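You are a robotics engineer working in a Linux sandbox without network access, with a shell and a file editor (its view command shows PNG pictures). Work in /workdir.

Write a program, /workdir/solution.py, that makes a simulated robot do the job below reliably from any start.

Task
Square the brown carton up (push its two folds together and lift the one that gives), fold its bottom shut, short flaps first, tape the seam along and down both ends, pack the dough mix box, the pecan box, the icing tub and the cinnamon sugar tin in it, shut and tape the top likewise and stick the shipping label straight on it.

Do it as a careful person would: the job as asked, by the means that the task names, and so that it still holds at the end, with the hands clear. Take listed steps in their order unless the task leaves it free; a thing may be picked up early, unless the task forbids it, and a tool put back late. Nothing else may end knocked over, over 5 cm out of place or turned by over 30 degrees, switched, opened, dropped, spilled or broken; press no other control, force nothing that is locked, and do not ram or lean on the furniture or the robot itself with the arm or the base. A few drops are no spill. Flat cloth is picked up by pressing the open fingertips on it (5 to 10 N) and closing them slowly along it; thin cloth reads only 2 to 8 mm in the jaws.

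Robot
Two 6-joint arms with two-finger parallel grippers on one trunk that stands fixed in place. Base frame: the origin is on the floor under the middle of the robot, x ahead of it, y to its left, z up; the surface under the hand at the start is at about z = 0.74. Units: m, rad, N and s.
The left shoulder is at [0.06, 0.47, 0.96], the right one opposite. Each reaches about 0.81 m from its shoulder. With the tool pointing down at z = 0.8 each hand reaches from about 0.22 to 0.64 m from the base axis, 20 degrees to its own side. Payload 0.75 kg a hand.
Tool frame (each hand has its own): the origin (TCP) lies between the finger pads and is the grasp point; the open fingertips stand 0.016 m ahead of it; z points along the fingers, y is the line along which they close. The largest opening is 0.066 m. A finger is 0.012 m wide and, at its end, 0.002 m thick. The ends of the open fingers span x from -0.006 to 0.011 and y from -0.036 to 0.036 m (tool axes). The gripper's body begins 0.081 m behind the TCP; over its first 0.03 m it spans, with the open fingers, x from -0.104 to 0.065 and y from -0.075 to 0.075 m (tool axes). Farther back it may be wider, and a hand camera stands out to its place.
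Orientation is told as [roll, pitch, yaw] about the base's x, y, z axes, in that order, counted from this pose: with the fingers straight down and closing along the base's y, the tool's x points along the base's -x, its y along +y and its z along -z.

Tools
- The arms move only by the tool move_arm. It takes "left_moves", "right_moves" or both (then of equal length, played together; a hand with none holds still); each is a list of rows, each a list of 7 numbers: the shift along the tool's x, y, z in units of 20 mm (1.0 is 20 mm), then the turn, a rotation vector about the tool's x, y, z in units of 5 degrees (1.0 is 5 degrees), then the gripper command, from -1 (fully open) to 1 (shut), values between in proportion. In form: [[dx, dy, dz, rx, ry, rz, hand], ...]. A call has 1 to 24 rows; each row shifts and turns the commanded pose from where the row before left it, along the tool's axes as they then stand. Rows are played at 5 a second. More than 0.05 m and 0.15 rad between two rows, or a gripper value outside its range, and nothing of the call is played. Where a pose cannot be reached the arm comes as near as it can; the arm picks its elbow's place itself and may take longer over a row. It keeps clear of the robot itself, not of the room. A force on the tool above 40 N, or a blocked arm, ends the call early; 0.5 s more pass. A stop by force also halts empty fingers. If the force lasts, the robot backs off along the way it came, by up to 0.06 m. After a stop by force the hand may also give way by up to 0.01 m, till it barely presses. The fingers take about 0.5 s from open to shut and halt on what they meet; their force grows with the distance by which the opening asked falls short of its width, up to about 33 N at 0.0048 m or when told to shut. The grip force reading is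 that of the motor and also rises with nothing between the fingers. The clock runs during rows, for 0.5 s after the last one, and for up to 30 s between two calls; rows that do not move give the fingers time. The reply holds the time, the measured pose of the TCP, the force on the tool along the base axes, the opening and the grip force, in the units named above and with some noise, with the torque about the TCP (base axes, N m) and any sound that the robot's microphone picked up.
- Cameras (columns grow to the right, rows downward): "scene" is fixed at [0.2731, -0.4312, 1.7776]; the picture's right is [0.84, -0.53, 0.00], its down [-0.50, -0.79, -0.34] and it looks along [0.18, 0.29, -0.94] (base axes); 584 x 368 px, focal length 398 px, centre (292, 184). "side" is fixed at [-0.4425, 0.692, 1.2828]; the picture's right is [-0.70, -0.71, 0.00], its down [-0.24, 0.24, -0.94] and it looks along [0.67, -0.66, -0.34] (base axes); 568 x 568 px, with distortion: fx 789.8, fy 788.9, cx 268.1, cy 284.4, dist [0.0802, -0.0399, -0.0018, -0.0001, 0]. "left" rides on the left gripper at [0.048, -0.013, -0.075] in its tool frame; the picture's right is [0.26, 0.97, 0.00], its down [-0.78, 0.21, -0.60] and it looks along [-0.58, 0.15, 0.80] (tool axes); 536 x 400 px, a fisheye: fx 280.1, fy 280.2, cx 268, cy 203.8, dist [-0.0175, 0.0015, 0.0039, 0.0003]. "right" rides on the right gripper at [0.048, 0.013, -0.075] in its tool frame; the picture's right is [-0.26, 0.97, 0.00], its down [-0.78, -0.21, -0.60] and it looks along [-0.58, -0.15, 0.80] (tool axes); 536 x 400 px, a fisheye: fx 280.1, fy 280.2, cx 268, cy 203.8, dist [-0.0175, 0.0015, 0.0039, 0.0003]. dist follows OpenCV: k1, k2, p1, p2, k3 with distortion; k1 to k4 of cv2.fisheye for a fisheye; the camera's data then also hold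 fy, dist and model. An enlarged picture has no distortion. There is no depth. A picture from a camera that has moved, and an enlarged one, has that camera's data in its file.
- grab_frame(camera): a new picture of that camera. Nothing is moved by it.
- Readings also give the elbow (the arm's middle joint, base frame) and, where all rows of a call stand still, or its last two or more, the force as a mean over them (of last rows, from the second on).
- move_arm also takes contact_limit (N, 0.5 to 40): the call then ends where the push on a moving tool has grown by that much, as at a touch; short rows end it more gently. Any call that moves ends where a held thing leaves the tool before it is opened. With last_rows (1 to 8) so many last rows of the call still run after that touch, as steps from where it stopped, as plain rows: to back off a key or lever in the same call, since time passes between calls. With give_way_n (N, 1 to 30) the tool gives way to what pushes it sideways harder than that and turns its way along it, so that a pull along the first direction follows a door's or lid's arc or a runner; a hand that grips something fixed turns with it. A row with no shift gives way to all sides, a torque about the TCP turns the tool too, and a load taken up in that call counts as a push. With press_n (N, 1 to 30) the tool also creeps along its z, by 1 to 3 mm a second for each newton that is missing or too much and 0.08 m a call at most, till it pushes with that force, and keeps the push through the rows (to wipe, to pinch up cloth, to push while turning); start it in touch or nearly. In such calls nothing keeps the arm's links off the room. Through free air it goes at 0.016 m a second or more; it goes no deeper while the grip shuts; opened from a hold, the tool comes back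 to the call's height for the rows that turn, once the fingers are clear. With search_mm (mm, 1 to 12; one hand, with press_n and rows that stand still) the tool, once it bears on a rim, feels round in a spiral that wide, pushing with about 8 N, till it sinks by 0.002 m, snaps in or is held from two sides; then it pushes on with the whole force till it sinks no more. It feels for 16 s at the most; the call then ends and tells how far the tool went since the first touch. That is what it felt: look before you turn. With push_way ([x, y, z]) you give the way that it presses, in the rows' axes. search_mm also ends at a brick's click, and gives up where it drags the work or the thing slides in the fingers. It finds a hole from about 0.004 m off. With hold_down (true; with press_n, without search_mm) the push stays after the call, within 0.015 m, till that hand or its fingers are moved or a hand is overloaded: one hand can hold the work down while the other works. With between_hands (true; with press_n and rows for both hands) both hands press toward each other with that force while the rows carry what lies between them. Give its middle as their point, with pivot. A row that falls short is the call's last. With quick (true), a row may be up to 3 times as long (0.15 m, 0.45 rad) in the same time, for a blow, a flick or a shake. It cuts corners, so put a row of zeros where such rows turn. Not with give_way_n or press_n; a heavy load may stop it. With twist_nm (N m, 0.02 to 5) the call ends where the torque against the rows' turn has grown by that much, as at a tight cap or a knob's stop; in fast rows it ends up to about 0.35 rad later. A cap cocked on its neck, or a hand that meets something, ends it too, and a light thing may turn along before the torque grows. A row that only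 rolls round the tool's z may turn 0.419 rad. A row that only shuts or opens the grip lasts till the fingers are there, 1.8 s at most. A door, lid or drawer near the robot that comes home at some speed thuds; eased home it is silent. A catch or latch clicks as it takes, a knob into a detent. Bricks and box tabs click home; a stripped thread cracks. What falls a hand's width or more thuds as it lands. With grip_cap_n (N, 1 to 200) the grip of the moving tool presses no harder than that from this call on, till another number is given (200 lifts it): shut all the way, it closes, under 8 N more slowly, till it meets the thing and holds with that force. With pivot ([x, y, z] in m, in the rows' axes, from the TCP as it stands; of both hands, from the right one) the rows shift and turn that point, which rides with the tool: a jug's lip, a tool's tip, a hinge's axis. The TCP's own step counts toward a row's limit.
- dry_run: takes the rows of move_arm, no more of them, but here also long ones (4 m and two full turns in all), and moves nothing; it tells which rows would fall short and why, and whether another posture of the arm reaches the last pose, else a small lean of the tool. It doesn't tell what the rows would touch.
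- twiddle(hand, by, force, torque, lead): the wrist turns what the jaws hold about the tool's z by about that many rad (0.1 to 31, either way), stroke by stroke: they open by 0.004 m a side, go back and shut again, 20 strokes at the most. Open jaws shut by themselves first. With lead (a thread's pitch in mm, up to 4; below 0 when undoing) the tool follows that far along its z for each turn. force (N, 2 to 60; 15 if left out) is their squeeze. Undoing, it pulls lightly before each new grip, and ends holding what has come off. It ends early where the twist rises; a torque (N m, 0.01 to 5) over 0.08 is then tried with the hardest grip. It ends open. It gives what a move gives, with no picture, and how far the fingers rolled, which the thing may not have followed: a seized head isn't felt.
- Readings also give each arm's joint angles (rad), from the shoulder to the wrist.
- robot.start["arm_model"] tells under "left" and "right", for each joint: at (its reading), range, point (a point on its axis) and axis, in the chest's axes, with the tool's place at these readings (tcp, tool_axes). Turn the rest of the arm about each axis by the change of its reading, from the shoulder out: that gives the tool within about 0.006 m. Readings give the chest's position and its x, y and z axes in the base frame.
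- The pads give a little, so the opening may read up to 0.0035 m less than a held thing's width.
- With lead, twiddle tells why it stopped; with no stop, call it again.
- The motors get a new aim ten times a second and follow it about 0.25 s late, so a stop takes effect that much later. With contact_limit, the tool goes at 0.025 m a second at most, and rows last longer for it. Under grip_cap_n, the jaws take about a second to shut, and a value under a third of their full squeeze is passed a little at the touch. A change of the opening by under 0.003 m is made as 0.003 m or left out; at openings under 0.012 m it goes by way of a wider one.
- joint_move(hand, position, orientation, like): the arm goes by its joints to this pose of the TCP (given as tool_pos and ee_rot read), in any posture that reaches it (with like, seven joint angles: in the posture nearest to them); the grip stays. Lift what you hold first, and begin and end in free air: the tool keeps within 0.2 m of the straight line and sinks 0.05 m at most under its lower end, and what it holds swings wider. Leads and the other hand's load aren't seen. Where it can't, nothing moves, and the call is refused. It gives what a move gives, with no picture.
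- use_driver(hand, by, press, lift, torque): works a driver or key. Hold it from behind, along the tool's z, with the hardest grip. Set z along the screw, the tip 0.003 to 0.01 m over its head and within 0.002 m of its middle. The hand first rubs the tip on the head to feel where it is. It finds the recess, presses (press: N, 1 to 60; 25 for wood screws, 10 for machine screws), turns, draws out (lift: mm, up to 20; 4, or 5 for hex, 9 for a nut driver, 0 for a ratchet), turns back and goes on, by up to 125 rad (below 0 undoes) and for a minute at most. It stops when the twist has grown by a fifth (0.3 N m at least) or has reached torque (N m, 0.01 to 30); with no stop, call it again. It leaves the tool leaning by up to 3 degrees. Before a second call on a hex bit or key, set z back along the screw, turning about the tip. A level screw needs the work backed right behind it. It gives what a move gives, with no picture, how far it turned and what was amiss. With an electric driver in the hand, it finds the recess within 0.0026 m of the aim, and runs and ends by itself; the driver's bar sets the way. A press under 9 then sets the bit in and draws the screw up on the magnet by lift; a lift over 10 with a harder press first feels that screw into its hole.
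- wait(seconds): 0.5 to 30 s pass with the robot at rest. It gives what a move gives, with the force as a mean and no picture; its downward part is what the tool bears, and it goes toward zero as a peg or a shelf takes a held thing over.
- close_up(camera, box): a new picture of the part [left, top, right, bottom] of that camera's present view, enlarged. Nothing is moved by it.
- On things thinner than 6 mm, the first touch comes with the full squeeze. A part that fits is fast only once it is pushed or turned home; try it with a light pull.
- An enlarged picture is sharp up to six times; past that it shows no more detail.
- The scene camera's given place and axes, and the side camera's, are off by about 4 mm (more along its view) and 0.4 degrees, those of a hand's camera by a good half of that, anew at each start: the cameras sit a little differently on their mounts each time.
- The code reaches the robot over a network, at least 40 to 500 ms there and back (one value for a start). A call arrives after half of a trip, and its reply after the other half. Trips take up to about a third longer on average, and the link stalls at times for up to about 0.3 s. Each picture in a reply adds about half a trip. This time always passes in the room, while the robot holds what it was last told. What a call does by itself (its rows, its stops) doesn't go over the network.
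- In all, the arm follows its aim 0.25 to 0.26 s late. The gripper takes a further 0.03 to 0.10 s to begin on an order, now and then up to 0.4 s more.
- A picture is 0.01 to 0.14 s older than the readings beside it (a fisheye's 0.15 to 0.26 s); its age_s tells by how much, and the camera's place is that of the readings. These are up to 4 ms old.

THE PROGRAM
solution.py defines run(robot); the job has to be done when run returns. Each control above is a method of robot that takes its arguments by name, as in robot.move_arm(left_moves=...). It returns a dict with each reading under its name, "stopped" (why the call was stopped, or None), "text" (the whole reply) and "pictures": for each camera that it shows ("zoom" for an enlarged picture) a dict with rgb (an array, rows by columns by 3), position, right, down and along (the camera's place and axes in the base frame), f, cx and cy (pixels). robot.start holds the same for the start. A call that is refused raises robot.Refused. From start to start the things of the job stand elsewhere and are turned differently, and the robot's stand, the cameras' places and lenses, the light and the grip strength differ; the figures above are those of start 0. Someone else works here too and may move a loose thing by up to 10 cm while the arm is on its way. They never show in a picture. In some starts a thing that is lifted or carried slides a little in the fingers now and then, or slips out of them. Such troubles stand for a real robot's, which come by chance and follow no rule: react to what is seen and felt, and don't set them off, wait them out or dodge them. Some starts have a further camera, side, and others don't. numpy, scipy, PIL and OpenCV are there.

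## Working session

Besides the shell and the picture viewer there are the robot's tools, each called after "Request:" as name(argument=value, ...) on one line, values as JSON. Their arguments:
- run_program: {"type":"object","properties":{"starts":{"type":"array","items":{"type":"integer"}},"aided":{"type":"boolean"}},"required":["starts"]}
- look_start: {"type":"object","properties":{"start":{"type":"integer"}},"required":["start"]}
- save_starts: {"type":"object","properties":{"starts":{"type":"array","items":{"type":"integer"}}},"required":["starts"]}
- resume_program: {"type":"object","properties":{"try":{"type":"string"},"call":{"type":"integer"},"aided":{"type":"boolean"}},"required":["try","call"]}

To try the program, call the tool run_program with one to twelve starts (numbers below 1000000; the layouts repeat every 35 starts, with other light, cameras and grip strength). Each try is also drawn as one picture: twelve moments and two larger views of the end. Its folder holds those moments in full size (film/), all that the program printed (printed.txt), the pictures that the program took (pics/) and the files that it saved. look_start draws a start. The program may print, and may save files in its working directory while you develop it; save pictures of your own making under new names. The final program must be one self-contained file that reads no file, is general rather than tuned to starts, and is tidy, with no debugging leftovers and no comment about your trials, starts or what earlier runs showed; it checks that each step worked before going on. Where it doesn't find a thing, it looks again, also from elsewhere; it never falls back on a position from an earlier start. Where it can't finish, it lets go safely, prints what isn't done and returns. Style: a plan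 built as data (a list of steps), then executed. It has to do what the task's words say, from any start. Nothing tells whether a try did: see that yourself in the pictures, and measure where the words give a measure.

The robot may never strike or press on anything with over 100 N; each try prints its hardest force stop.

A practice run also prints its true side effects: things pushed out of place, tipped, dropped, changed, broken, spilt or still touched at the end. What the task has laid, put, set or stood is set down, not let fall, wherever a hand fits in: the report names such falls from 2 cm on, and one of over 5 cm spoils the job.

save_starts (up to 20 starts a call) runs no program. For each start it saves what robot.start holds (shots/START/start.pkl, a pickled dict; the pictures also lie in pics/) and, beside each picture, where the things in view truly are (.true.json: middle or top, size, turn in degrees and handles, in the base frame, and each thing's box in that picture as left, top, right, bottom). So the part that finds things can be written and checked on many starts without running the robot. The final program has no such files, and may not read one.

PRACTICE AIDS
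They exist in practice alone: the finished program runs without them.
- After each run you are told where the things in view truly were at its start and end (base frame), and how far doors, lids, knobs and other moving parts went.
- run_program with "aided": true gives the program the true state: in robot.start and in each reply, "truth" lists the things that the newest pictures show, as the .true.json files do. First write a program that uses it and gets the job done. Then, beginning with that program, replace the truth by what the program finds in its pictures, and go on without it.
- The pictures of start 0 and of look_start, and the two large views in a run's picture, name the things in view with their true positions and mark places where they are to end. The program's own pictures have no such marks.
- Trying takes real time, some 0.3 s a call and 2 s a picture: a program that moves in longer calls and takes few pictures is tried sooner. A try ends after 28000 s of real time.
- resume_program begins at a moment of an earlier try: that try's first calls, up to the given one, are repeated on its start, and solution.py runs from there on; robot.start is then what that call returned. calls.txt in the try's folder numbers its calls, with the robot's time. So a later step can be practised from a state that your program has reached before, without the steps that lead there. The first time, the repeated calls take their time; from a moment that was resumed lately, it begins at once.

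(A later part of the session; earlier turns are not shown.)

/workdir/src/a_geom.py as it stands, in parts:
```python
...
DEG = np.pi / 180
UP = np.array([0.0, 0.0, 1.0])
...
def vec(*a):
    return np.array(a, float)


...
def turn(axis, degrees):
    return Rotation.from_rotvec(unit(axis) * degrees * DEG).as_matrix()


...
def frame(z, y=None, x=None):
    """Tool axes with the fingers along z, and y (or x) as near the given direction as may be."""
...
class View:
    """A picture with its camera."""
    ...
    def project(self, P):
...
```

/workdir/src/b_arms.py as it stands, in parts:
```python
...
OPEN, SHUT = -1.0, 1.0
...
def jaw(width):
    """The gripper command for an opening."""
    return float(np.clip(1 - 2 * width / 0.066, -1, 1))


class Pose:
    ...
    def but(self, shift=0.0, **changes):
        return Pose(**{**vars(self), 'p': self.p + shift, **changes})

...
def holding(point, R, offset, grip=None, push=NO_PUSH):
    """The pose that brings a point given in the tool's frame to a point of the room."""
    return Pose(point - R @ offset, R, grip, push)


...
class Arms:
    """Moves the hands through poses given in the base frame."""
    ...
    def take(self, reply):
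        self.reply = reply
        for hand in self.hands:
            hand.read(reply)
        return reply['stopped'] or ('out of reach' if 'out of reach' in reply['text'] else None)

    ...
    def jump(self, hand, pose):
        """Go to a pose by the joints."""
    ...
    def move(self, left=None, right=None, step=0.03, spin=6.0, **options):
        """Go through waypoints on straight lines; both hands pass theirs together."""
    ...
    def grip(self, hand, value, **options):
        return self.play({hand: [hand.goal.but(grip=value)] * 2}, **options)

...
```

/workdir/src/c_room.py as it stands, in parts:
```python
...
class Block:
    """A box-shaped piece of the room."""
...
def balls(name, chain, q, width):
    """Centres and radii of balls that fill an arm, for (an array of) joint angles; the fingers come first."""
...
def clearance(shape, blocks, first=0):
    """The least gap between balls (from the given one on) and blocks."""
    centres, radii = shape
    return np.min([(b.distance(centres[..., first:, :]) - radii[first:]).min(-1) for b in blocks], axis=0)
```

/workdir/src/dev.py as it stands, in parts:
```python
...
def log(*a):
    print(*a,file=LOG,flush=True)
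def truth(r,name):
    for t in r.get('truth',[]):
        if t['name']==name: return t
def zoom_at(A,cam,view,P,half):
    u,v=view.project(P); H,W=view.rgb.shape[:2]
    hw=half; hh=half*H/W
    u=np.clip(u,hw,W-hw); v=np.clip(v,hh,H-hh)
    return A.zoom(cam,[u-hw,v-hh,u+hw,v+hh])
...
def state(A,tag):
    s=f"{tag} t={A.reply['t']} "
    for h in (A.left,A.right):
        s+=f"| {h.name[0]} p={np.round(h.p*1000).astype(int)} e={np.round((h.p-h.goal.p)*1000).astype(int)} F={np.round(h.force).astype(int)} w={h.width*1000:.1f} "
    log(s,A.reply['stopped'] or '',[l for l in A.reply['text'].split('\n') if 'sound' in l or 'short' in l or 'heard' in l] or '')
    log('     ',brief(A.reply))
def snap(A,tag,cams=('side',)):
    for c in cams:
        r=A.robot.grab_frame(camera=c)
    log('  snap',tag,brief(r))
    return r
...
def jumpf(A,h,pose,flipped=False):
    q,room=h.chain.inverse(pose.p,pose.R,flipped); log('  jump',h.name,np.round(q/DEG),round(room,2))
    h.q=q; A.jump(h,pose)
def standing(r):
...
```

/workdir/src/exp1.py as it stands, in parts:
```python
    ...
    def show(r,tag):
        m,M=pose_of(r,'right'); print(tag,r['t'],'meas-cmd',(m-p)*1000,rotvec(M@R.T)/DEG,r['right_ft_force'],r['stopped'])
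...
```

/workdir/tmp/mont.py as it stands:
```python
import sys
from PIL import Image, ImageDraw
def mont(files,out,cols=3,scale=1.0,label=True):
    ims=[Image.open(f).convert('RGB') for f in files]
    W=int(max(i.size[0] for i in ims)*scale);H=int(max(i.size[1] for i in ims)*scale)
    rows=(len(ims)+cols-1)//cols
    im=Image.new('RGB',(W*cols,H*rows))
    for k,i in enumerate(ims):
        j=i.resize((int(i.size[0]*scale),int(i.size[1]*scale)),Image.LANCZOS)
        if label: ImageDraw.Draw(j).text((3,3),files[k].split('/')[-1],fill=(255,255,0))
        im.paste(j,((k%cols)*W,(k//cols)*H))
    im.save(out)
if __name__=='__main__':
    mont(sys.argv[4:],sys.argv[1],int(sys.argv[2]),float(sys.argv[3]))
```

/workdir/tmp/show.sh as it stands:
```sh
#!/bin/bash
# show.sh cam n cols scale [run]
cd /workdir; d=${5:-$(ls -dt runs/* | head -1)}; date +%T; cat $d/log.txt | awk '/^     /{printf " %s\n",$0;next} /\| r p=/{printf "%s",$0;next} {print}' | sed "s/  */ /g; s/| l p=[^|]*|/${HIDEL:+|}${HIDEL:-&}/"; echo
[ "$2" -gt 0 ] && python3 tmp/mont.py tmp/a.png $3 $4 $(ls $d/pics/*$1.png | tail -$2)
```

View /workdir/tmp/a.png

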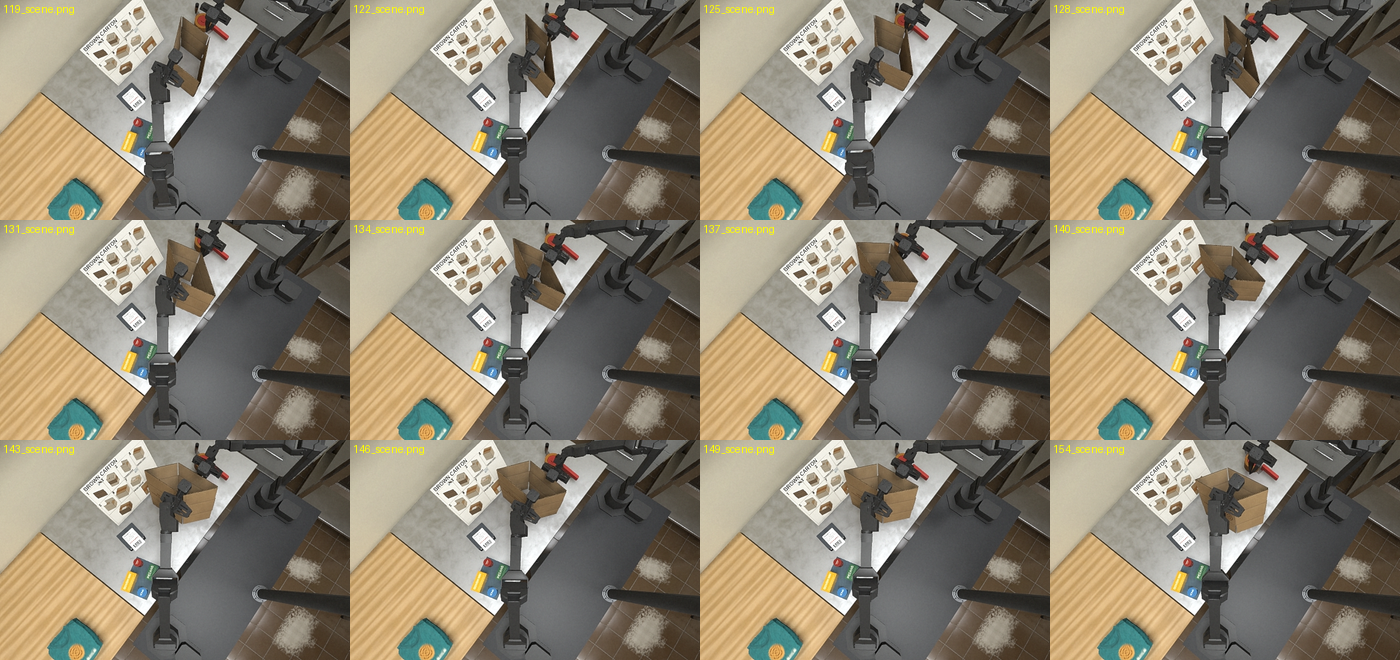

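```bash
cd /workdir
cat > src/exp17.py <<'E'
def run(robot):
    A=Arms(robot); L,R=A.left,A.right
    A.jump(L,L.goal); A.jump(R,R.goal)
    r=snap(A,'',('scene','side')); S=View(r['pictures']['side']); T=View(robot.grab_frame(camera='scene')['pictures']['scene'])
    c,u,v=standing(r); log(c,u)
    def see(t):
        r=A.reply; A.reply=dict(r,truth=robot.close_up(camera='scene',box=list(np.r_[T.project(c)-(90,57),T.project(c)+(90,57)]))['truth']); state(A,t)
        w=truth(A.reply,'brown carton left wall'); return w['now'] if w else 90
    def fl(o,dist,a,r=0.068,off=0.002,tilt=30,dz=-0.004):
        d=UP*np.cos(a*DEG)-o*np.sin(a*DEG); n=o*np.cos(a*DEG)+UP*np.sin(a*DEG)
        return holding(c+o*dist+dz*UP+r*d+off*n,frame(-UP*np.cos(tilt*DEG)-o*np.sin(tilt*DEG),x=o),vec(0.0,0,0.016),OPEN)
    A.grip(R,OPEN);A.grip(L,OPEN)
    jumpf(A,R,fl(-u,0.122,0,off=0.03).but(0.09*UP))
    jumpf(A,L,fl(u,0.122,0,off=0.03).but(0.09*UP))
    A.move(right=fl(-u,0.122,0,off=0.015),left=fl(u,0.122,0,off=0.015)); see('beside')
    a0=0
    def both(a0,a1,**k):
        xs=np.linspace(a0,a1,4)
        A.move(right=[fl(-u,0.122,x,**k) for x in xs],left=[fl(u,0.122,x,**k) for x in xs],step=0.01)
    for a in (0,5,10,20,30,45,60,75,90):
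        both(a0,a); a0=a
        if abs(see('to %d'%a)-90)>25: return
    both(90,40,off=0.006); see('back')
    both(60,110,r=0.05); see('110'); both(110,60,r=0.05,off=0.006); see('back')
    A.take(robot.wait(seconds=10)); see('  waited')
    A.move(right=R.goal.but(0.1*UP),left=L.goal.but(0.1*UP)); snap(A,'',('scene','side'))
E
cat src/a_geom.py src/b_arms.py src/c_room.py src/dev.py src/exp17.py > solution.py
```

```text
(no output)
```

Request:
resume_program(try="033_start24", call=84, aided=true)

```text
start 24: the program ran to its end; ended at 143 s after 40 calls; force stops 1, the hardest at 46 N; side effects: none; picture: runs/036_start24/film.png
truly, at the start (base frame, m): brown carton middle [0.382, -0.01, 0.742], turned -92.0 degrees; dough mix box middle [0.395, 0.377, 0.779], turned -72.0 degrees; brown carton inside top [0.332, -0.008, 0.828], turned -92.0 degrees; pecan box middle [0.33, 0.262, 0.771], turned -72.0 degrees; icing tub middle [0.302, 0.378, 0.774], turned -75.0 degrees; cinnamon sugar tin middle [0.424, 0.265, 0.78], turned -75.0 degrees; shipping label middle [0.524, 0.175, 0.815], turned -99.0 degrees; brown carton left wall middle [0.383, 0.026, 0.749], turned to 2.0 degrees (shut 90.0, open 0.0); brown carton left bottom flap middle [0.288, 0.029, 0.749], turned to 0.0 degrees (shut 90.0, open 0.0); brown carton front bottom flap middle [0.283, -0.006, 0.742], turned to 0.0 degrees (shut 90.0, open 0.0); packing board middle [0.361, 0.323, 0.742], turned -75.0 degrees; brown carton back wall middle [0.375, -0.179, 0.752], turned to 178.0 degrees (shut 90.0, open 0.0); brown carton back bottom flap middle [0.277, -0.176, 0.752], turned to 0.0 degrees (shut 90.0, open 0.0); brown carton left top flap middle [0.478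, 0.022, 0.749], turned to 0.0 degrees (shut 90.0, open 0.0); brown carton front top flap middle [0.481, -0.013, 0.742], turned to 0.0 degrees (shut 90.0, open 0.0); brown carton back top flap middle [0.474, -0.183, 0.752], turned to 0.0 degrees (shut 90.0, open 0.0)
truly, at the end (base frame, m): brown carton middle [0.303, -0.174, 0.881], turned -84.0 degrees; dough mix box middle [0.395, 0.377, 0.779], turned -72.0 degrees; brown carton inside top [0.39, -0.165, 0.931], turned -84.0 degrees; pecan box middle [0.33, 0.262, 0.771], turned -72.0 degrees; icing tub middle [0.302, 0.378, 0.774], turned -75.0 degrees; cinnamon sugar tin middle [0.424, 0.265, 0.78], turned -75.0 degrees; shipping label middle [0.524, 0.175, 0.815], turned -99.0 degrees; brown carton right bottom flap middle [0.4, -0.258, 0.962], turned to 48.3 degrees (shut 90.0, open 0.0); brown carton left bottom flap middle [0.38, -0.076, 0.966], turned to 40.6 degrees (shut 90.0, open 0.0); brown carton front bottom flap middle [0.303, -0.174, 0.98], turned to 0.1 degrees (shut 90.0, open 0.0); brown carton back bottom flap middle [0.478, -0.165, 0.98], turned to -1.2 degrees (shut 90.0, open 0.0); brown carton right wall middle [0.402, -0.291, 0.881], turned to 87.3 degrees (shut 90.0, open 0.0); brown carton left wall middle [0.378, -0.048, 0.881], turned to 87.3 degrees (shut 90.0, open 0.0); brown carton back wall middle [0.477, -0.165, 0.881], turned to 92.7 degrees (shut 90.0, open 0.0); brown carton right top flap middle [0.402, -0.291, 0.787], turned to -0.0 degrees (shut 90.0, open 0.0); brown carton left top flap middle [0.378, -0.048, 0.787], turned to 0.0 degrees (shut 90.0, open 0.0)
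truly, parts that move: brown carton left wall turns from 90 (shut) to 0 (open) degrees: 2 at the start, 2 to 87.8 on the way, 87.3 at the end; brown carton left bottom flap turns from 90 (shut) to 0 (open) degrees: 0 at the start, 0 to 74.8 on the way, 40.6 at the end; brown carton front bottom flap turns from 90 (shut) to 0 (open) degrees: 0 at the start, -6.1 to 0.4 on the way, 0.1 at the end; brown carton back wall turns from 90 (shut) to 0 (open) degrees: 178 at the start, 92.2 to 178 on the way, 92.7 at the end; brown carton back bottom flap turns from 90 (shut) to 0 (open) degrees: 0 at the start, -7.8 to 0 on the way, -1.2 at the end; brown carton left top flap turns from 90 (shut) to 0 (open) degrees: 0 at the start, 0 to 0 on the way, 0 at the end; brown carton front top flap turns from 90 (shut) to 0 (open) degrees: 0 at the start, 0 to 0 on the way, 0 at the end; brown carton back top flap turns from 90 (shut) to 0 (open) degrees: 0 at the start, 0 to 1.2 on the way, 1.2 at the end
```

```bash
cd /workdir; tmp/show.sh zoom 12 4 0.6 | cut -c1-230
```

```text
14:33:43
 snap BOX[0.308, -0.166, 0.881] yaw-88.0 tilt90 lw=83.3 rw=83.3
[ 0.3943 -0.173 0.937 ] [-0.0349 0.9994 0. ]
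 jump right [ 6. -3. 90. 30. 90. -85.] 0.62
 jump left [ 50. 36. 33. 18. 87. -35.] 0.17
beside t=109.1 | l p=[ 388 -27 1012] e=[-2 1 -3] F=[-4 5 0] w=65.9 | r p=[ 399 -320 1016] e=[-1 -2 1] F=[1 0 6] w=65.6 BOX[0.308, -0.166, 0.881] yaw-88.0 tilt90 lw=83.3 rw=83.3
to 0 t=110.8 | l p=[ 390 -39 1013] e=[ 0 2 -2] F=[-13 17 -6] w=65.9 | r p=[ 399 -307 1014] e=[ 0 -2 -1] F=[-5 -3 0] w=65.6 BOX[0.309, -0.168, 0.881] yaw-86.0 tilt90 lw=83.3 rw=83.3
to 5 t=112.2 | l p=[ 393 -44 1013] e=[ 3 3 -1] F=[-12 17 -6] w=65.9 | r p=[ 399 -302 1014] e=[ 0 -3 0] F=[-7 -3 -2] w=65.6 BOX[0.308, -0.173, 0.881] yaw-83.0 tilt90 lbf=3.4 lw=83.3 rbf=2.8 rw=83.3
to 10 t=113.7 | l p=[ 395 -47 1012] e=[ 5 6 -3] F=[-13 19 -6] w=65.9 | r p=[ 401 -298 1014] e=[ 2 -5 -1] F=[-7 -4 -1] w=65.6 BOX[0.308, -0.173, 0.881] yaw-82.0 tilt90 lbf=6.3 lw=83.3 rbf=6.3 rw=83.3
to 20 t=115.2 | l p=[ 400 -56 1009] e=[10 9 -2] F=[-13 20 -5] w=65.9 | r p=[ 401 -290 1011] e=[ 3 -9 -1] F=[-8 -7 -2] w=65.6 BOX[0.308, -0.173, 0.881] yaw-82.0 tilt90 lbf=13.4 lw=83.3 rbf=12.7 rw=83.3
to 30 t=116.6 | l p=[ 404 -68 1005] e=[13 8 -2] F=[-12 20 -5] w=65.9 | r p=[ 402 -279 1008] e=[ 4 -9 2] F=[-2 -5 5] w=65.6 BOX[0.308, -0.173, 0.881] yaw-82.0 tilt90 lbf=23.7 lw=83.2 rbf=23.3 rw=83.2
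to 45 t=118.1 | l p=[404 -81 998] e=[12 9 2] F=[-10 19 -1] w=65.9 | r p=[ 402 -265 999] e=[ 5 -8 3] F=[ 2 -5 9] w=65.6 BOX[0.308, -0.173, 0.881] yaw-82.0 tilt90 Kbf=-3.1 fbf=-2.4 lbf=35.7 lw=83.1 rbf=39.9 rw=83.1
to 60 t=119.7 | l p=[404 -92 988] e=[12 9 5] F=[-4 10 5] w=65.9 | r p=[ 403 -254 988] e=[ 6 -9 6] F=[ 2 -5 12] w=65.9 BOX[0.309, -0.173, 0.881] yaw-82.0 tilt90 Kbf=-6.4 fbf=-4.7 lbf=47.8 lw=83.1 rbf=54.6 rw=83.1
to 75 t=121.2 | l p=[409 -98 971] e=[17 10 5] F=[ 7 -5 8] w=65.9 | r p=[ 404 -246 976] e=[ 8 -8 10] F=[ 2 -6 20] w=65.9 BOX[0.312, -0.173, 0.881] yaw-82.0 tilt90 Kbf=-7.8 fbf=-6.1 lbf=65.3 lw=85.1 rbf=69.2 rw=85.1
to 90 t=122.8 | l p=[ 404 -104 966] e=[12 7 17] F=[ 3 -1 5] w=65.9 | r p=[ 401 -240 956] e=[ 5 -5 7] F=[ 2 -4 13] w=65.9 BOX[0.311, -0.173, 0.881] yaw-83.0 tilt90 fbf=-4 lbf=74.8 lw=87.7 rbf=95 rw=87.7
back t=125.1 | l p=[392 -82 998] e=[ 1 1 -4] F=[ 13 -18 1] w=65.9 | r p=[ 397 -266 1003] e=[-1 -2 1] F=[-2 2 -7] w=65.6 BOX[0.305, -0.173, 0.881] yaw-83.0 tilt90 lbf=40.4 lw=86.6 rbf=48.3 rw=86.6
110 t=127.7 | l p=[400 -90 961] e=[0 0 0] F=[-12 16 -2] w=65.6 | r p=[ 408 -257 965] e=[0 0 0] F=[ 0 1 -1] w=65.6 stopped in row 9 (right hand): the force on the tool passed its limit at 46 N (the readings are from after the stop)
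back t=130.4 | l p=[393 -84 986] e=[1 0 9] F=[ 15 -22 2] w=65.9 | r p=[ 396 -263 983] e=[-1 -1 6] F=[ 1 1 -6] w=65.6 BOX[0.303, -0.174, 0.881] yaw-84.0 tilt90 lbf=46.1 lw=87.3 rbf=52.6 rw=87.3
 waited t=141.0 | l p=[392 -82 988] e=[ 1 2 11] F=[ 10 -14 1] w=65.9 | r p=[ 397 -263 986] e=[ 0 -1 9] F=[ 2 1 -3] w=65.6 BOX[0.303, -0.174, 0.881] yaw-84.0 tilt90 lbf=44.4 lw=87.3 rbf=49.9 rw=87.3
 snap BOX[0.303, -0.174, 0.881] yaw-84.0 tilt90 lbf=40.6 lw=87.3 rbf=48.3 rw=87.3
```

View /workdir/tmp/a.png

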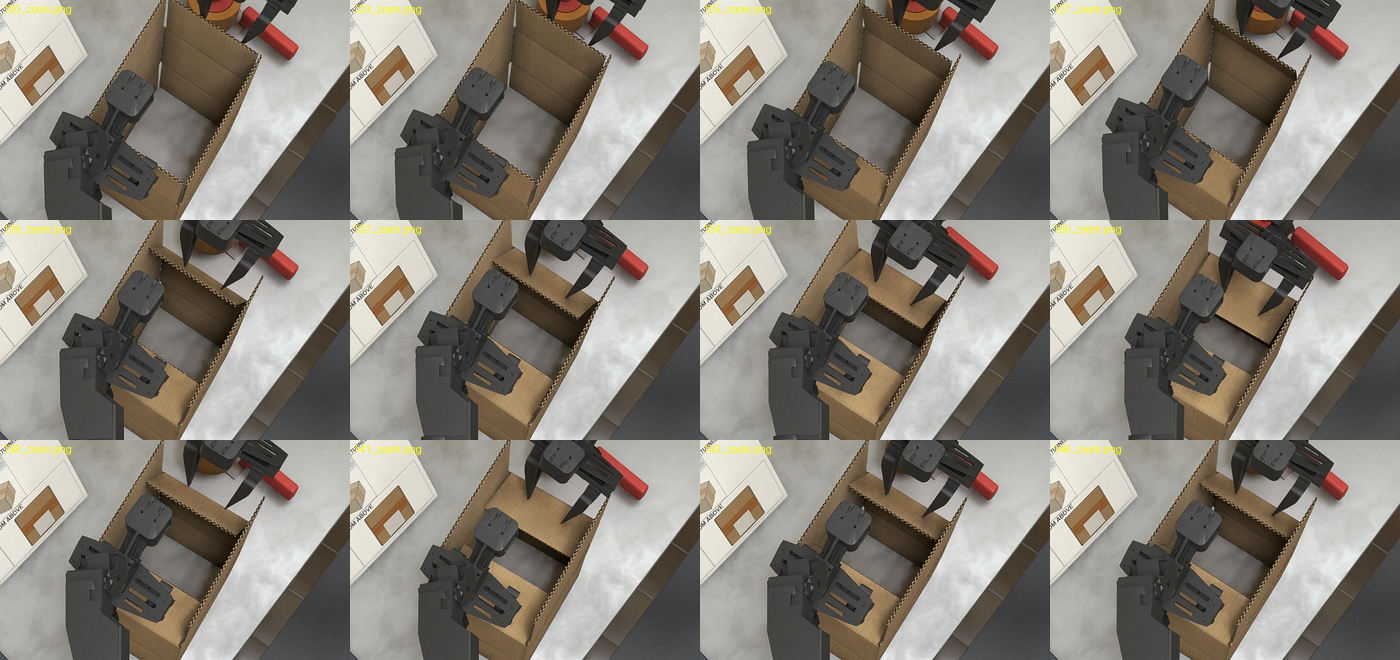

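```bash
cd /workdir
tail -1 runs/036_start24/calls.txt
cat > src/exp18.py <<'E'
def run(robot):
    A=Arms(robot); L,R=A.left,A.right
    A.jump(L,L.goal); A.jump(R,R.goal)
    r=snap(A,'',('scene','side')); T=View(robot.grab_frame(camera='scene')['pictures']['scene'])
    c,u,v=standing(r); log(c,u)
    def see(t):
        r=A.reply; A.reply=dict(r,truth=robot.close_up(camera='scene',box=list(np.r_[T.project(c)-(90,57),T.project(c)+(90,57)]))['truth']); state(A,t)
    def pt(o,a,r,off): 
        d=UP*np.cos(a*DEG)-o*np.sin(a*DEG); n=o*np.cos(a*DEG)+UP*np.sin(a*DEG)
        return c+o*0.122-0.004*UP+r*d+off*n
    def fl(a,r=0.06,off=0.002): return holding(pt(u,a,r,off),frame(-UP*np.cos(60*DEG)-u*np.sin(60*DEG),x=u),vec(0.0,0,0.016),OPEN)
    def fr(a,r=0.055,off=0.002): return holding(pt(-u,a,r,off)+0.025*v,frame(-UP*np.cos(25*DEG)+v*np.sin(25*DEG)+0.15*u,x=-v),vec(0.004,0,0.016),SHUT)
    A.grip(R,SHUT)
    jumpf(A,R,fr(40,off=0.02).but(0.09*UP))
    jumpf(A,L,fl(35,off=0.02).but(0.05*UP))
    A.move(right=fr(40,off=0.01),left=fl(35,off=0.01))
    def both(a0,a1,l0,l1,**k):
        A.move(right=[fr(x,**k) for x in np.linspace(a0,a1,5)],left=[fl(x,**k) for x in np.linspace(l0,l1,5)],step=0.01)
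    for a,t in ((92,0),(92,10),(92,30),(110,0),(125,0),(140,0),(155,0)):
        both(40,a,35,92); see('to %d'%a)
        if t: A.take(robot.wait(seconds=t))
        both(a,40,92,35,off=0.008); see('  back after %d'%t)
    A.take(robot.wait(seconds=30)); see('  waited')
E
cat src/a_geom.py src/b_arms.py src/c_room.py src/dev.py src/exp18.py > solution.py
```

```text
124 142.7 s grab_frame
```

Request:
resume_program(try="036_start24", call=124, aided=true)

```text
start 24: the program ran to its end; ended at 263 s after 41 calls; force stops 1, the hardest at 46 N; side effects: none; picture: runs/037_start24/film.png
truly, at the start (base frame, m): brown carton middle [0.382, -0.01, 0.742], turned -92.0 degrees; dough mix box middle [0.395, 0.377, 0.779], turned -72.0 degrees; brown carton inside top [0.332, -0.008, 0.828], turned -92.0 degrees; pecan box middle [0.33, 0.262, 0.771], turned -72.0 degrees; icing tub middle [0.302, 0.378, 0.774], turned -75.0 degrees; cinnamon sugar tin middle [0.424, 0.265, 0.78], turned -75.0 degrees; shipping label middle [0.524, 0.175, 0.815], turned -99.0 degrees; brown carton left wall middle [0.383, 0.026, 0.749], turned to 2.0 degrees (shut 90.0, open 0.0); brown carton left bottom flap middle [0.288, 0.029, 0.749], turned to 0.0 degrees (shut 90.0, open 0.0); brown carton front bottom flap middle [0.283, -0.006, 0.742], turned to 0.0 degrees (shut 90.0, open 0.0); packing board middle [0.361, 0.323, 0.742], turned -75.0 degrees; brown carton back wall middle [0.375, -0.179, 0.752], turned to 178.0 degrees (shut 90.0, open 0.0); brown carton back bottom flap middle [0.277, -0.176, 0.752], turned to 0.0 degrees (shut 90.0, open 0.0); brown carton left top flap middle [0.478, 0.022, 0.749], turned to 0.0 degrees (shut 90.0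, open 0.0); brown carton front top flap middle [0.481, -0.013, 0.742], turned to 0.0 degrees (shut 90.0, open 0.0); brown carton back top flap middle [0.474, -0.183, 0.752], turned to 0.0 degrees (shut 90.0, open 0.0)
truly, at the end (base frame, m): brown carton middle [0.304, -0.175, 0.881], turned -85.0 degrees; dough mix box middle [0.395, 0.377, 0.779], turned -72.0 degrees; brown carton inside top [0.39, -0.168, 0.931], turned -85.0 degrees; pecan box middle [0.33, 0.262, 0.771], turned -72.0 degrees; icing tub middle [0.302, 0.378, 0.774], turned -75.0 degrees; cinnamon sugar tin middle [0.424, 0.265, 0.78], turned -75.0 degrees; shipping label middle [0.524, 0.175, 0.815], turned -99.0 degrees; brown carton left bottom flap middle [0.383, -0.086, 0.957], turned to 56.8 degrees (shut 90.0, open 0.0); brown carton right bottom flap middle [0.399, -0.251, 0.945], turned to 74.5 degrees (shut 90.0, open 0.0); brown carton back bottom flap middle [0.479, -0.168, 0.98], turned to -1.4 degrees (shut 90.0, open 0.0); brown carton left wall middle [0.381, -0.05, 0.881], turned to 87.7 degrees (shut 90.0, open 0.0); brown carton right wall middle [0.4, -0.293, 0.881], turned to 87.7 degrees (shut 90.0, open 0.0); brown carton front bottom flap middle [0.303, -0.175, 0.98], turned to -0.8 degrees (shut 90.0, open 0.0); brown carton back wall middle [0.478, -0.168, 0.881], turned to 92.3 degrees (shut 90.0, open 0.0); brown carton left top flap middle [0.381, -0.05, 0.787], turned to 0.0 degrees (shut 90.0, open 0.0); brown carton right top flap middle [0.4, -0.293, 0.787], turned to -0.0 degrees (shut 90.0, open 0.0)
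truly, parts that move: brown carton left wall turns from 90 (shut) to 0 (open) degrees: 2 at the start, 2 to 88.8 on the way, 87.7 at the end; brown carton left bottom flap turns from 90 (shut) to 0 (open) degrees: 0 at the start, 0 to 95.6 on the way, 56.8 at the end; brown carton front bottom flap turns from 90 (shut) to 0 (open) degrees: 0 at the start, -6.1 to 0.4 on the way, -0.8 at the end; brown carton back wall turns from 90 (shut) to 0 (open) degrees: 178 at the start, 91.2 to 178 on the way, 92.3 at the end; brown carton back bottom flap turns from 90 (shut) to 0 (open) degrees: 0 at the start, -7.8 to 0 on the way, -1.4 at the end; brown carton left top flap turns from 90 (shut) to 0 (open) degrees: 0 at the start, 0 to 0 on the way, 0 at the end; brown carton front top flap turns from 90 (shut) to 0 (open) degrees: 0 at the start, 0 to 2 on the way, 2 at the end; brown carton back top flap turns from 90 (shut) to 0 (open) degrees: 0 at the start, 0 to 1.2 on the way, 0.1 at the end
```

```bash
cd /workdir; tmp/show.sh zoom 12 4 0.6 | cut -c1-230
```

```text
14:37:44
 snap BOX[0.303, -0.174, 0.881] yaw-84.0 tilt90 lbf=40.6 lw=87.3 rbf=48.3 rw=87.3
[ 0.389 -0.169 0.937] [-0.1045 0.9945 0. ]
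 jump right [30. -7. 95. -2. 65. 26.] 1.06
 jump left [ 50. 22. 81. 56. 36. -69.] 0.84
to 92 t=153.7 | l p=[382 -95 945] e=[ 1 -1 4] F=[ 2 -1 7] w=65.9 | r p=[ 421 -240 951] e=[ 3 -4 2] F=[2 0 8] w=0.0 BOX[0.305, -0.174, 0.881] yaw-84.0 tilt90 lbf=88.1 lw=87.7 rbf=88.7 rw=87.7
 back after 0 t=156.1 | l p=[377 -61 992] e=[-1 0 -2] F=[ 8 -11 -3] w=65.9 | r p=[ 419 -263 996] e=[-1 -1 0] F=[ 1 1 -7] w=0.0 BOX[0.304, -0.174, 0.881] yaw-85.0 tilt90 lbf=44.7 lw=87.9 rbf=48.6 rw=87.9
to 92 t=158.6 | l p=[383 -95 945] e=[ 2 -1 4] F=[ 2 -1 6] w=65.9 | r p=[ 421 -239 954] e=[ 3 -3 5] F=[ 1 -1 8] w=0.0 BOX[0.305, -0.175, 0.881] yaw-85.0 tilt90 lbf=87.8 lw=88.3 rbf=86.4 rw=88.3
 back after 10 t=171.6 | l p=[378 -60 993] e=[ 0 1 -2] F=[ 10 -13 -3] w=65.9 | r p=[ 420 -261 995] e=[-1 0 -1] F=[ 0 1 -8] w=0.0 BOX[0.304, -0.175, 0.881] yaw-85.0 tilt90 lbf=53.9 lw=88.5 rbf=48.7 rw=88.5
to 92 t=174.1 | l p=[382 -92 943] e=[1 1 2] F=[ 2 -1 6] w=65.9 | r p=[ 421 -239 952] e=[ 3 -3 3] F=[2 0 8] w=0.0 BOX[0.305, -0.175, 0.881] yaw-85.0 tilt90 lbf=90.5 lw=88.4 rbf=88.6 rw=88.4
 back after 30 t=207.1 | l p=[379 -62 992] e=[ 1 0 -2] F=[ 9 -11 -4] w=65.9 | r p=[ 419 -261 996] e=[-1 1 0] F=[ 3 2 -4] w=0.0 BOX[0.303, -0.175, 0.881] yaw-85.0 tilt90 lbf=56.8 lw=88.8 rbf=52.6 rw=88.8
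to 110 t=209.6 | l p=[383 -93 944] e=[2 1 3] F=[0 2 5] w=65.9 | r p=[ 421 -238 936] e=[3 0 4] F=[3 1 8] w=0.0 BOX[0.304, -0.174, 0.881] yaw-85.0 tilt90 lbf=89.8 lw=88.6 rbf=104 rw=88.6
 back after 0 t=212.0 | l p=[377 -61 992] e=[ 0 1 -2] F=[ 10 -12 -3] w=65.9 | r p=[ 419 -260 995] e=[-2 1 -1] F=[ 0 1 -6] w=0.0 BOX[0.303, -0.174, 0.881] yaw-85.0 tilt90 lbf=56.8 lw=88.6 rbf=55.8 rw=88.6
to 125 t=215.4 | l p=[382 -94 943] e=[ 1 -1 2] F=[0 1 5] w=65.9 | r p=[ 420 -242 923] e=[1 2 4] F=[2 4 8] w=0.0 BOX[0.304, -0.171, 0.881] yaw-85.0 tilt90 lbf=90.2 lw=87.7 rbf=116.7 rw=87.7
 back after 0 t=218.7 | l p=[378 -62 992] e=[ 0 0 -2] F=[ 10 -12 -3] w=65.9 | r p=[ 420 -260 994] e=[-1 1 -2] F=[ 0 1 -6] w=0.0 BOX[0.303, -0.171, 0.881] yaw-85.0 tilt90 lbf=56.8 lw=87.7 rbf=61.6 rw=87.7
to 140 t=221.9 | l p=[383 -94 943] e=[2 0 2] F=[-2 3 4] w=65.9 | r p=[ 420 -250 912] e=[0 4 4] F=[2 4 6] w=0.0 BOX[0.304, -0.172, 0.881] yaw-85.0 tilt90 lbf=91.3 lw=87.8 rbf=129.3 rw=87.8
 back after 0 t=225.2 | l p=[378 -61 992] e=[ 1 1 -2] F=[ 10 -12 -2] w=65.9 | r p=[ 419 -262 996] e=[-1 0 0] F=[ 0 0 -7] w=0.0 BOX[0.304, -0.172, 0.881] yaw-85.0 tilt90 lbf=56.8 lw=87.8 rbf=68.1 rw=87.8
to 155 t=228.6 | l p=[384 -94 944] e=[3 0 3] F=[-3 4 5] w=65.9 | r p=[ 420 -259 904] e=[-1 7 4] F=[1 4 6] w=0.0 BOX[0.304, -0.174, 0.881] yaw-85.0 tilt90 lbf=90.7 lw=87.7 rbf=138.9 rw=87.7
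 back after 0 t=231.8 | l p=[379 -62 990] e=[ 1 0 -5] F=[ 9 -12 -4] w=65.9 | r p=[ 419 -261 996] e=[-2 1 0] F=[ 0 1 -8] w=0.0 BOX[0.304, -0.175, 0.881] yaw-85.0 tilt90 lbf=56.8 lw=87.7 rbf=74.5 rw=87.7
 waited t=262.5 | l p=[378 -60 994] e=[0 1 0] F=[ 2 -4 -2] w=65.9 | r p=[ 420 -260 1002] e=[0 1 6] F=[ 1 2 -1] w=0.0 BOX[0.304, -0.175, 0.881] yaw-85.0 tilt90 lbf=56.8 lw=87.7 rbf=74.5 rw=87.7
```

```bash
cd /workdir
cat > src/exp19.py <<'E'
def run(robot):
    A=Arms(robot); L,R=A.left,A.right
    A.jump(L,L.goal); A.jump(R,R.goal)
    r=snap(A,'',('scene','side')); S=View(r['pictures']['side'])
    c,u,v=standing(r); log(c,u)
    def see(t):
        r=A.reply; snap(A,'',('scene',)); zoom_at(A,'side',S,c,130); state(A,t)
    def fl(s,o,a,r=0.068,off=0.004,T=50):
        d=UP*np.cos(a*DEG)-o*np.sin(a*DEG); n=o*np.cos(a*DEG)+UP*np.sin(a*DEG)
        z=-UP*np.cos(T*DEG)-s*u*np.sin(T*DEG)-0.25*o*np.cos(a*DEG)
        return holding(c+o*0.087+r*d+off*n,frame(z,x=s*u),vec(0.004,0,0.016),SHUT)
    A.grip(R,SHUT);A.grip(L,SHUT)
    jumpf(A,R,fl(-1,v,0,off=0.03).but(0.07*UP))
    jumpf(A,L,fl(1,-v,0,off=0.03).but(0.07*UP))
    A.move(right=fl(-1,v,0,off=0.02),left=fl(1,-v,0,off=0.02)); see('beside')
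    a0=0
    def both(a0,a1,**k):
        xs=np.linspace(a0,a1,4)
        return A.move(right=[fl(-1,v,x,**k) for x in xs],left=[fl(1,-v,x,**k) for x in xs],step=0.01)
    for a in (0,10,20,30,45,60,75,85,92):
        s=both(a0,a); a0=a; see('to %d'%a)
        if s: return
    A.take(robot.wait(seconds=10))
    both(90,30,off=0.01); see('back')
E
cat src/a_geom.py src/b_arms.py src/c_room.py src/dev.py src/exp19.py > solution.py; cat > tmp/sh2.sh <<'E'
#!/bin/bash
cd /workdir; tmp/show.sh "$@" | grep -v '^ snap' | cut -c1-250
E
chmod +x tmp/sh2.sh
```

```text
(no output)
```

Request:
resume_program(try="036_start24", call=124, aided=true)

```text
start 24: the program ran to its end; ended at 161 s after 29 calls; force stops 0; side effects: kit carton back bottom is still touched; kit carton front bottom is still touched; picture: runs/038_start24/film.png
truly, at the start (base frame, m): brown carton middle [0.382, -0.01, 0.742], turned -92.0 degrees; dough mix box middle [0.395, 0.377, 0.779], turned -72.0 degrees; brown carton inside top [0.332, -0.008, 0.828], turned -92.0 degrees; pecan box middle [0.33, 0.262, 0.771], turned -72.0 degrees; icing tub middle [0.302, 0.378, 0.774], turned -75.0 degrees; cinnamon sugar tin middle [0.424, 0.265, 0.78], turned -75.0 degrees; shipping label middle [0.524, 0.175, 0.815], turned -99.0 degrees; brown carton left wall middle [0.383, 0.026, 0.749], turned to 2.0 degrees (shut 90.0, open 0.0); brown carton left bottom flap middle [0.288, 0.029, 0.749], turned to 0.0 degrees (shut 90.0, open 0.0); brown carton front bottom flap middle [0.283, -0.006, 0.742], turned to 0.0 degrees (shut 90.0, open 0.0); packing board middle [0.361, 0.323, 0.742], turned -75.0 degrees; brown carton back wall middle [0.375, -0.179, 0.752],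 turned to 178.0 degrees (shut 90.0, open 0.0); brown carton back bottom flap middle [0.277, -0.176, 0.752], turned to 0.0 degrees (shut 90.0, open 0.0); brown carton left top flap middle [0.478, 0.022, 0.749], turned to 0.0 degrees (shut 90.0, open 0.0); brown carton front top flap middle [0.481, -0.013, 0.742], turned to 0.0 degrees (shut 90.0, open 0.0); brown carton back top flap middle [0.474, -0.183, 0.752], turned to 0.0 degrees (shut 90.0, open 0.0)
truly, at the end (base frame, m): brown carton middle [0.27, -0.198, 0.881], turned -89.0 degrees; dough mix box middle [0.395, 0.377, 0.779], turned -72.0 degrees; brown carton inside top [0.357, -0.197, 0.931], turned -89.0 degrees; pecan box middle [0.33, 0.262, 0.771], turned -72.0 degrees; icing tub middle [0.302, 0.378, 0.774], turned -75.0 degrees; cinnamon sugar tin middle [0.424, 0.265, 0.78], turned -75.0 degrees; shipping label middle [0.524, 0.175, 0.815], turned -99.0 degrees; brown carton back bottom flap middle [0.442, -0.196, 0.98], turned to 3.0 degrees (shut 90.0, open 0.0); brown carton front bottom flap middle [0.272, -0.198, 0.98], turned to 2.4 degrees (shut 90.0, open 0.0); brown carton back wall middle [0.444, -0.196, 0.881], turned to 90.2 degrees (shut 90.0, open 0.0); brown carton left bottom flap middle [0.356, -0.104, 0.966], turned to 40.6 degrees (shut 90.0, open 0.0); brown carton right bottom flap middle [0.358, -0.287, 0.962], turned to 48.2 degrees (shut 90.0, open 0.0); brown carton left wall middle [0.356, -0.075, 0.881], turned to 89.8 degrees (shut 90.0, open 0.0); brown carton right wall middle [0.359, -0.319, 0.881], turned to 89.8 degrees (shut 90.0, open 0.0); brown carton back top flap middle [0.445, -0.196, 0.783], turned to -1.4 degrees (shut 90.0, open 0.0); brown carton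 front top flap middle [0.273, -0.198, 0.783], turned to 4.0 degrees (shut 90.0, open 0.0)
truly, parts that move: brown carton left wall turns from 90 (shut) to 0 (open) degrees: 2 at the start, 2 to 90.1 on the way, 89.8 at the end; brown carton left bottom flap turns from 90 (shut) to 0 (open) degrees: 0 at the start, 0 to 40.6 on the way, 40.6 at the end; brown carton front bottom flap turns from 90 (shut) to 0 (open) degrees: 0 at the start, 0 to 3.2 on the way, 2.4 at the end; brown carton back wall turns from 90 (shut) to 0 (open) degrees: 178 at the start, 89.9 to 178 on the way, 90.2 at the end; brown carton back bottom flap turns from 90 (shut) to 0 (open) degrees: 0 at the start, -1.2 to 3 on the way, 3 at the end; brown carton left top flap turns from 90 (shut) to 0 (open) degrees: 0 at the start, 0 to 0 on the way, 0 at the end; brown carton front top flap turns from 90 (shut) to 0 (open) degrees: 0 at the start, 0 to 7.9 on the way, 4 at the end; brown carton back top flap turns from 90 (shut) to 0 (open) degrees: 0 at the start, -4.7 to 0 on the way, -1.4 at the end
```

```bash
cd /workdir; tmp/sh2.sh zoom 12 4 0.6
```

```text
14:39:33
[ 0.389 -0.169 0.937] [-0.1045 0.9945 0. ]
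 jump right [ 17. 43. 32. 53. 104. -55.] 0.15
 jump left [ 74. 36. 46. -9. 47. -17.] 0.42
beside t=152.1 | l p=[ 276 -172 1014] e=[-1 0 -3] F=[ 0 -2 4] w=0.0 | r p=[ 504 -168 1017] e=[ 3 -1 -1] F=[23 7 2] w=0.0 BOX[0.303, -0.174, 0.881] yaw-84.0 tilt90 ftf=2 lbf=40.6 lw=87.3 rbf=48.3 rw=87.3
to 0 t=153.9 | l p=[ 285 -172 1015] e=[-7 -2 -2] F=[-6 13 -2] w=0.0 | r p=[ 489 -171 1018] e=[ 4 -3 1] F=[21 6 2] w=0.0 BOX[0.299, -0.174, 0.881] yaw-87.0 tilt90 Kbf=2.7 fbf=2.3 lbf=40.6 lw=89.3 rbf=48.3 rw=89.3
to 10 t=155.4 | l p=[ 281 -176 1016] e=[-23 -7 -2] F=[-11 18 -2] w=0.0 | r p=[ 482 -179 1019] e=[ 9 -10 1] F=[24 4 3] w=0.0 BOX[0.293, -0.177, 0.881] yaw-90.0 tilt90 Kbf=2.8 fbf=3.2 lbf=40.6 lw=90.1 rbf=48.3 rw=90.1
to 20 t=157.0 | l p=[ 274 -180 1016] e=[-42 -12 1] F=[-13 18 2] w=0.0 | r p=[ 476 -186 1019] e=[ 14 -15 4] F=[26 3 5] w=0.0 BOX[0.286, -0.182, 0.881] yaw-90.0 tilt90 Kbf=2.9 fbf=3.2 ftf=3.3 lbf=40.6 lw=90.1 rbf=48.3 rw=90.1
to 30 t=158.6 | l p=[ 268 -186 1016] e=[-60 -20 5] F=[-17 20 2] w=0.0 | r p=[ 471 -192 1020] e=[ 21 -20 10] F=[29 2 10] w=0.0 BOX[0.281, -0.188, 0.881] yaw-90.0 tilt90 Kbf=2.9 fbf=3.2 ftf=4.5 lbf=40.6 lw=90.1 rbf=48.3 rw=90.1
to 45 t=160.2 | l p=[ 255 -195 1016] e=[-88 -31 15] F=[-17 10 10] w=0.0 | r p=[ 463 -197 1022] e=[ 28 -24 22] F=[29 1 16] w=0.0 BOX[0.27, -0.198, 0.881] yaw-89.0 tilt90 Kbf=2.9 Ktf=-4.6 fbf=3.2 ftf=7.9 lbf=40.6 lw=90.1 rbf=48.3 rw=90.1
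to 60 t=161.1 | l p=[ 254 -195 1016] e=[0 0 0] F=[-3 10 -4] w=0.0 | r p=[ 464 -198 1023] e=[0 0 0] F=[-2 0 -1] w=0.0 stopped in row 1 (left hand): the arm was blocked (hand on something outside); the commanded pose is now the measured one BOX[0.27, -
```

View /workdir/tmp/a.png

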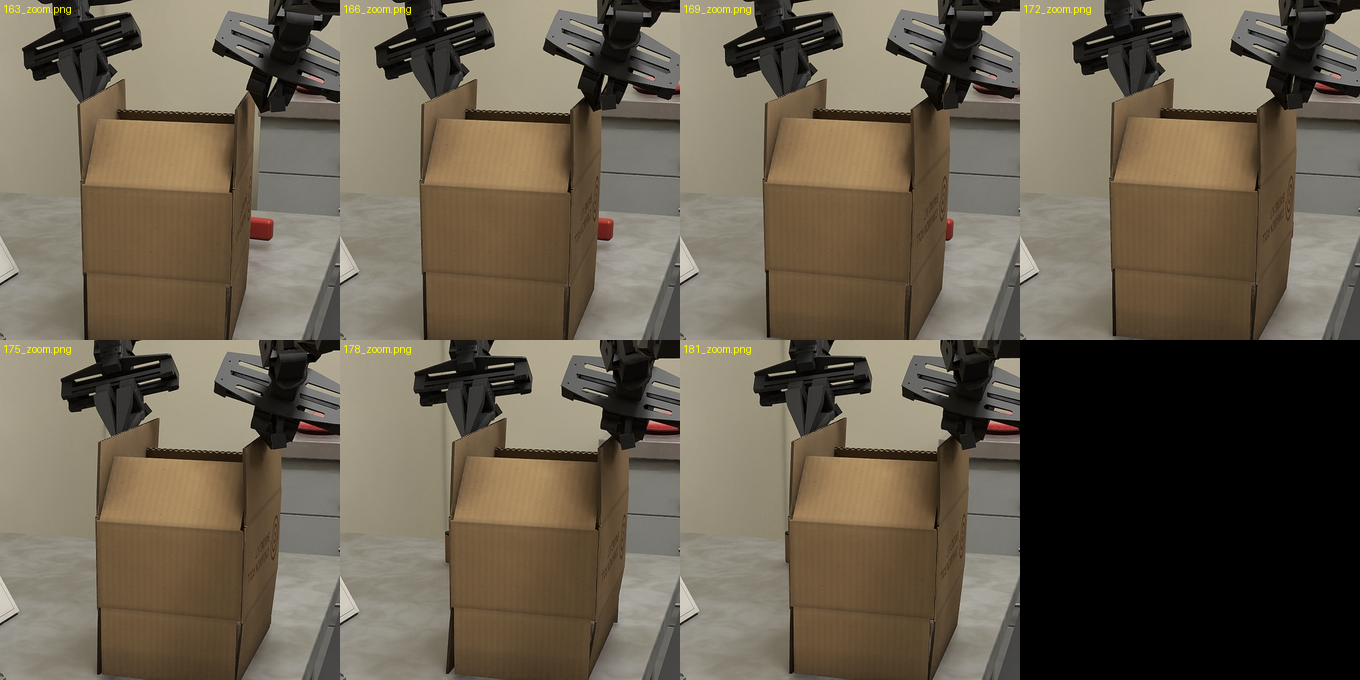

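```bash
cd /workdir
cat >> src/dev.py <<'E'
class Up:
    """standing carton: c centre at upper hinge level"""
    def __init__(s,c,u,v): s.c,s.u,s.v=c,u,v
    def flap(s,o,a):
        short=abs(o@s.u)>0.7
        h=s.c+o*(0.122 if short else 0.087)-(0.004 if short else 0)*UP
        return h,UP*np.cos(a*DEG)-o*np.sin(a*DEG),o*np.cos(a*DEG)+UP*np.sin(a*DEG)
    def on(s,o,a,r,off=0.002):
        h,d,n=s.flap(o,a); return h+r*d+off*n
    def block(s,o,a):
        h,d,n=s.flap(o,a); return Block(h+0.0425*d,(0.085,0.162 if abs(o@s.u)>0.7 else 0.24,0.004),np.column_stack([d,np.cross(n,d),n]))
    def walls(s):
        B=np.column_stack([s.v,s.u,UP]); m=s.c-0.0555*UP
        return [Block(m+k*0.122*s.u-0.002*UP,(0.174,0.004,0.107),B) for k in(1,-1)]+[Block(m+k*0.087*s.v,(0.004,0.244,0.111),B) for k in (1,-1)]
def gap(h,blocks,first=0): return int(1000*clearance(balls(h.name,h.chain,h.q,h.width),blocks,first))
def apart(A):
    (a,ra),(b,rb)=[balls(h.name,h.chain,h.q,h.width) for h in A.hands]
    return int(1000*(np.linalg.norm(a[:,None]-b[None],axis=-1)-ra[:,None]-rb[None]).min())
E
cat > src/exp20.py <<'E'
def run(robot):
    A=Arms(robot); L,R=A.left,A.right
    A.jump(L,L.goal); A.jump(R,R.goal)
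    r=snap(A,'',('scene','side')); S=View(r['pictures']['side'])
    c,u,v=standing(r); B=Up(c,u,v)
    def see(t):
        r=A.reply; a=robot.grab_frame(camera='scene')['truth']; b=robot.close_up(camera='side',box=list(np.r_[S.project(c)-140,S.project(c)+140]))['truth']
        A.reply=dict(r,truth=list({x['name']:x for x in a+b}.values())); state(A,t+' apart%d'%apart(A)); return A.reply
    def ls(a,off=0.002,r=0.066): return holding(B.on(u,a,r,off),frame(-UP*np.cos(58*DEG)-u*np.sin(58*DEG),x=u),vec(0.002,0,0.016),OPEN)
    RW=frame(turn(u,12)@(-UP*np.cos(8*DEG)+u*np.sin(8*DEG)),x=v); log(RW)
    sy=np.sign(RW[:,1]@-u)
    def rs(a,off=0.002,r=0.07): return holding(B.on(-u,a,r,off),RW,vec(0.004,sy*0.033,0.016),OPEN)
    A.grip(R,OPEN);A.grip(L,OPEN)
    jumpf(A,R,rs(0,0.02).but(0.07*UP)); jumpf(A,L,ls(0,0.03).but(0.05*UP))
    A.move(right=rs(0,0.015),left=ls(0,0.015)); see('beside')
    a0=0
    for a in (10,30,60,80,97):
        xs=np.linspace(a0,a,4); a0=a
        if A.move(right=[rs(x) for x in xs],left=[ls(x) for x in xs],step=0.01): return
        see('to %d'%a)
    r=A.reply; c,u,v=standing(r); B=Up(c,u,v)
    A.move(right=holding(c+0.005*v-0.012*UP,RW,vec(0.004,0,0.016),OPEN),step=0.005)
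    A.move(right=holding(c+0.005*v-0.024*UP,RW,vec(0.004,0,0.016),OPEN),step=0.005); see('wedge')
    A.move(left=ls(97).but(0.09*u+0.05*UP),step=0.01); r=see('left off')
    c,u,v=standing(r); B=Up(c,u,v)
    def pinch(s,o,b,grip,back=0,T=52):
        h,d,n=B.flap(o,b); z=-d*np.cos(T*DEG)-s*u*np.sin(T*DEG)
        return holding(h+0.038*d+s*0.072*u-back*z,frame(z,x=-s*u),vec(0.004,0,0.016),grip)
    jumpf(A,L,pinch(1,-v,0,OPEN,0.10))
    A.move(left=pinch(1,-v,0,jaw(0.04)),step=0.015); see('around')
    A.grip(L,SHUT); see('pinch')
    for b0,b in ((0,20),(20,45),(45,70)):
        if A.move(left=[pinch(1,-v,x,SHUT) for x in np.linspace(b0,b,4)],spin=4): return
        see('bend %d'%b)
    A.move(left=[pinch(1,-v,x,SHUT) for x in np.linspace(70,40,4)],spin=4); A.grip(L,jaw(0.03))
    A.move(left=pinch(1,-v,40,jaw(0.03),0.10),step=0.015); see('left out')
    A.move(right=R.goal.but(-0.13*RW[:,2]),step=0.01); see('right out')
E
cat src/a_geom.py src/b_arms.py src/c_room.py src/dev.py src/exp20.py > solution.py
```

```text
(no output)
```

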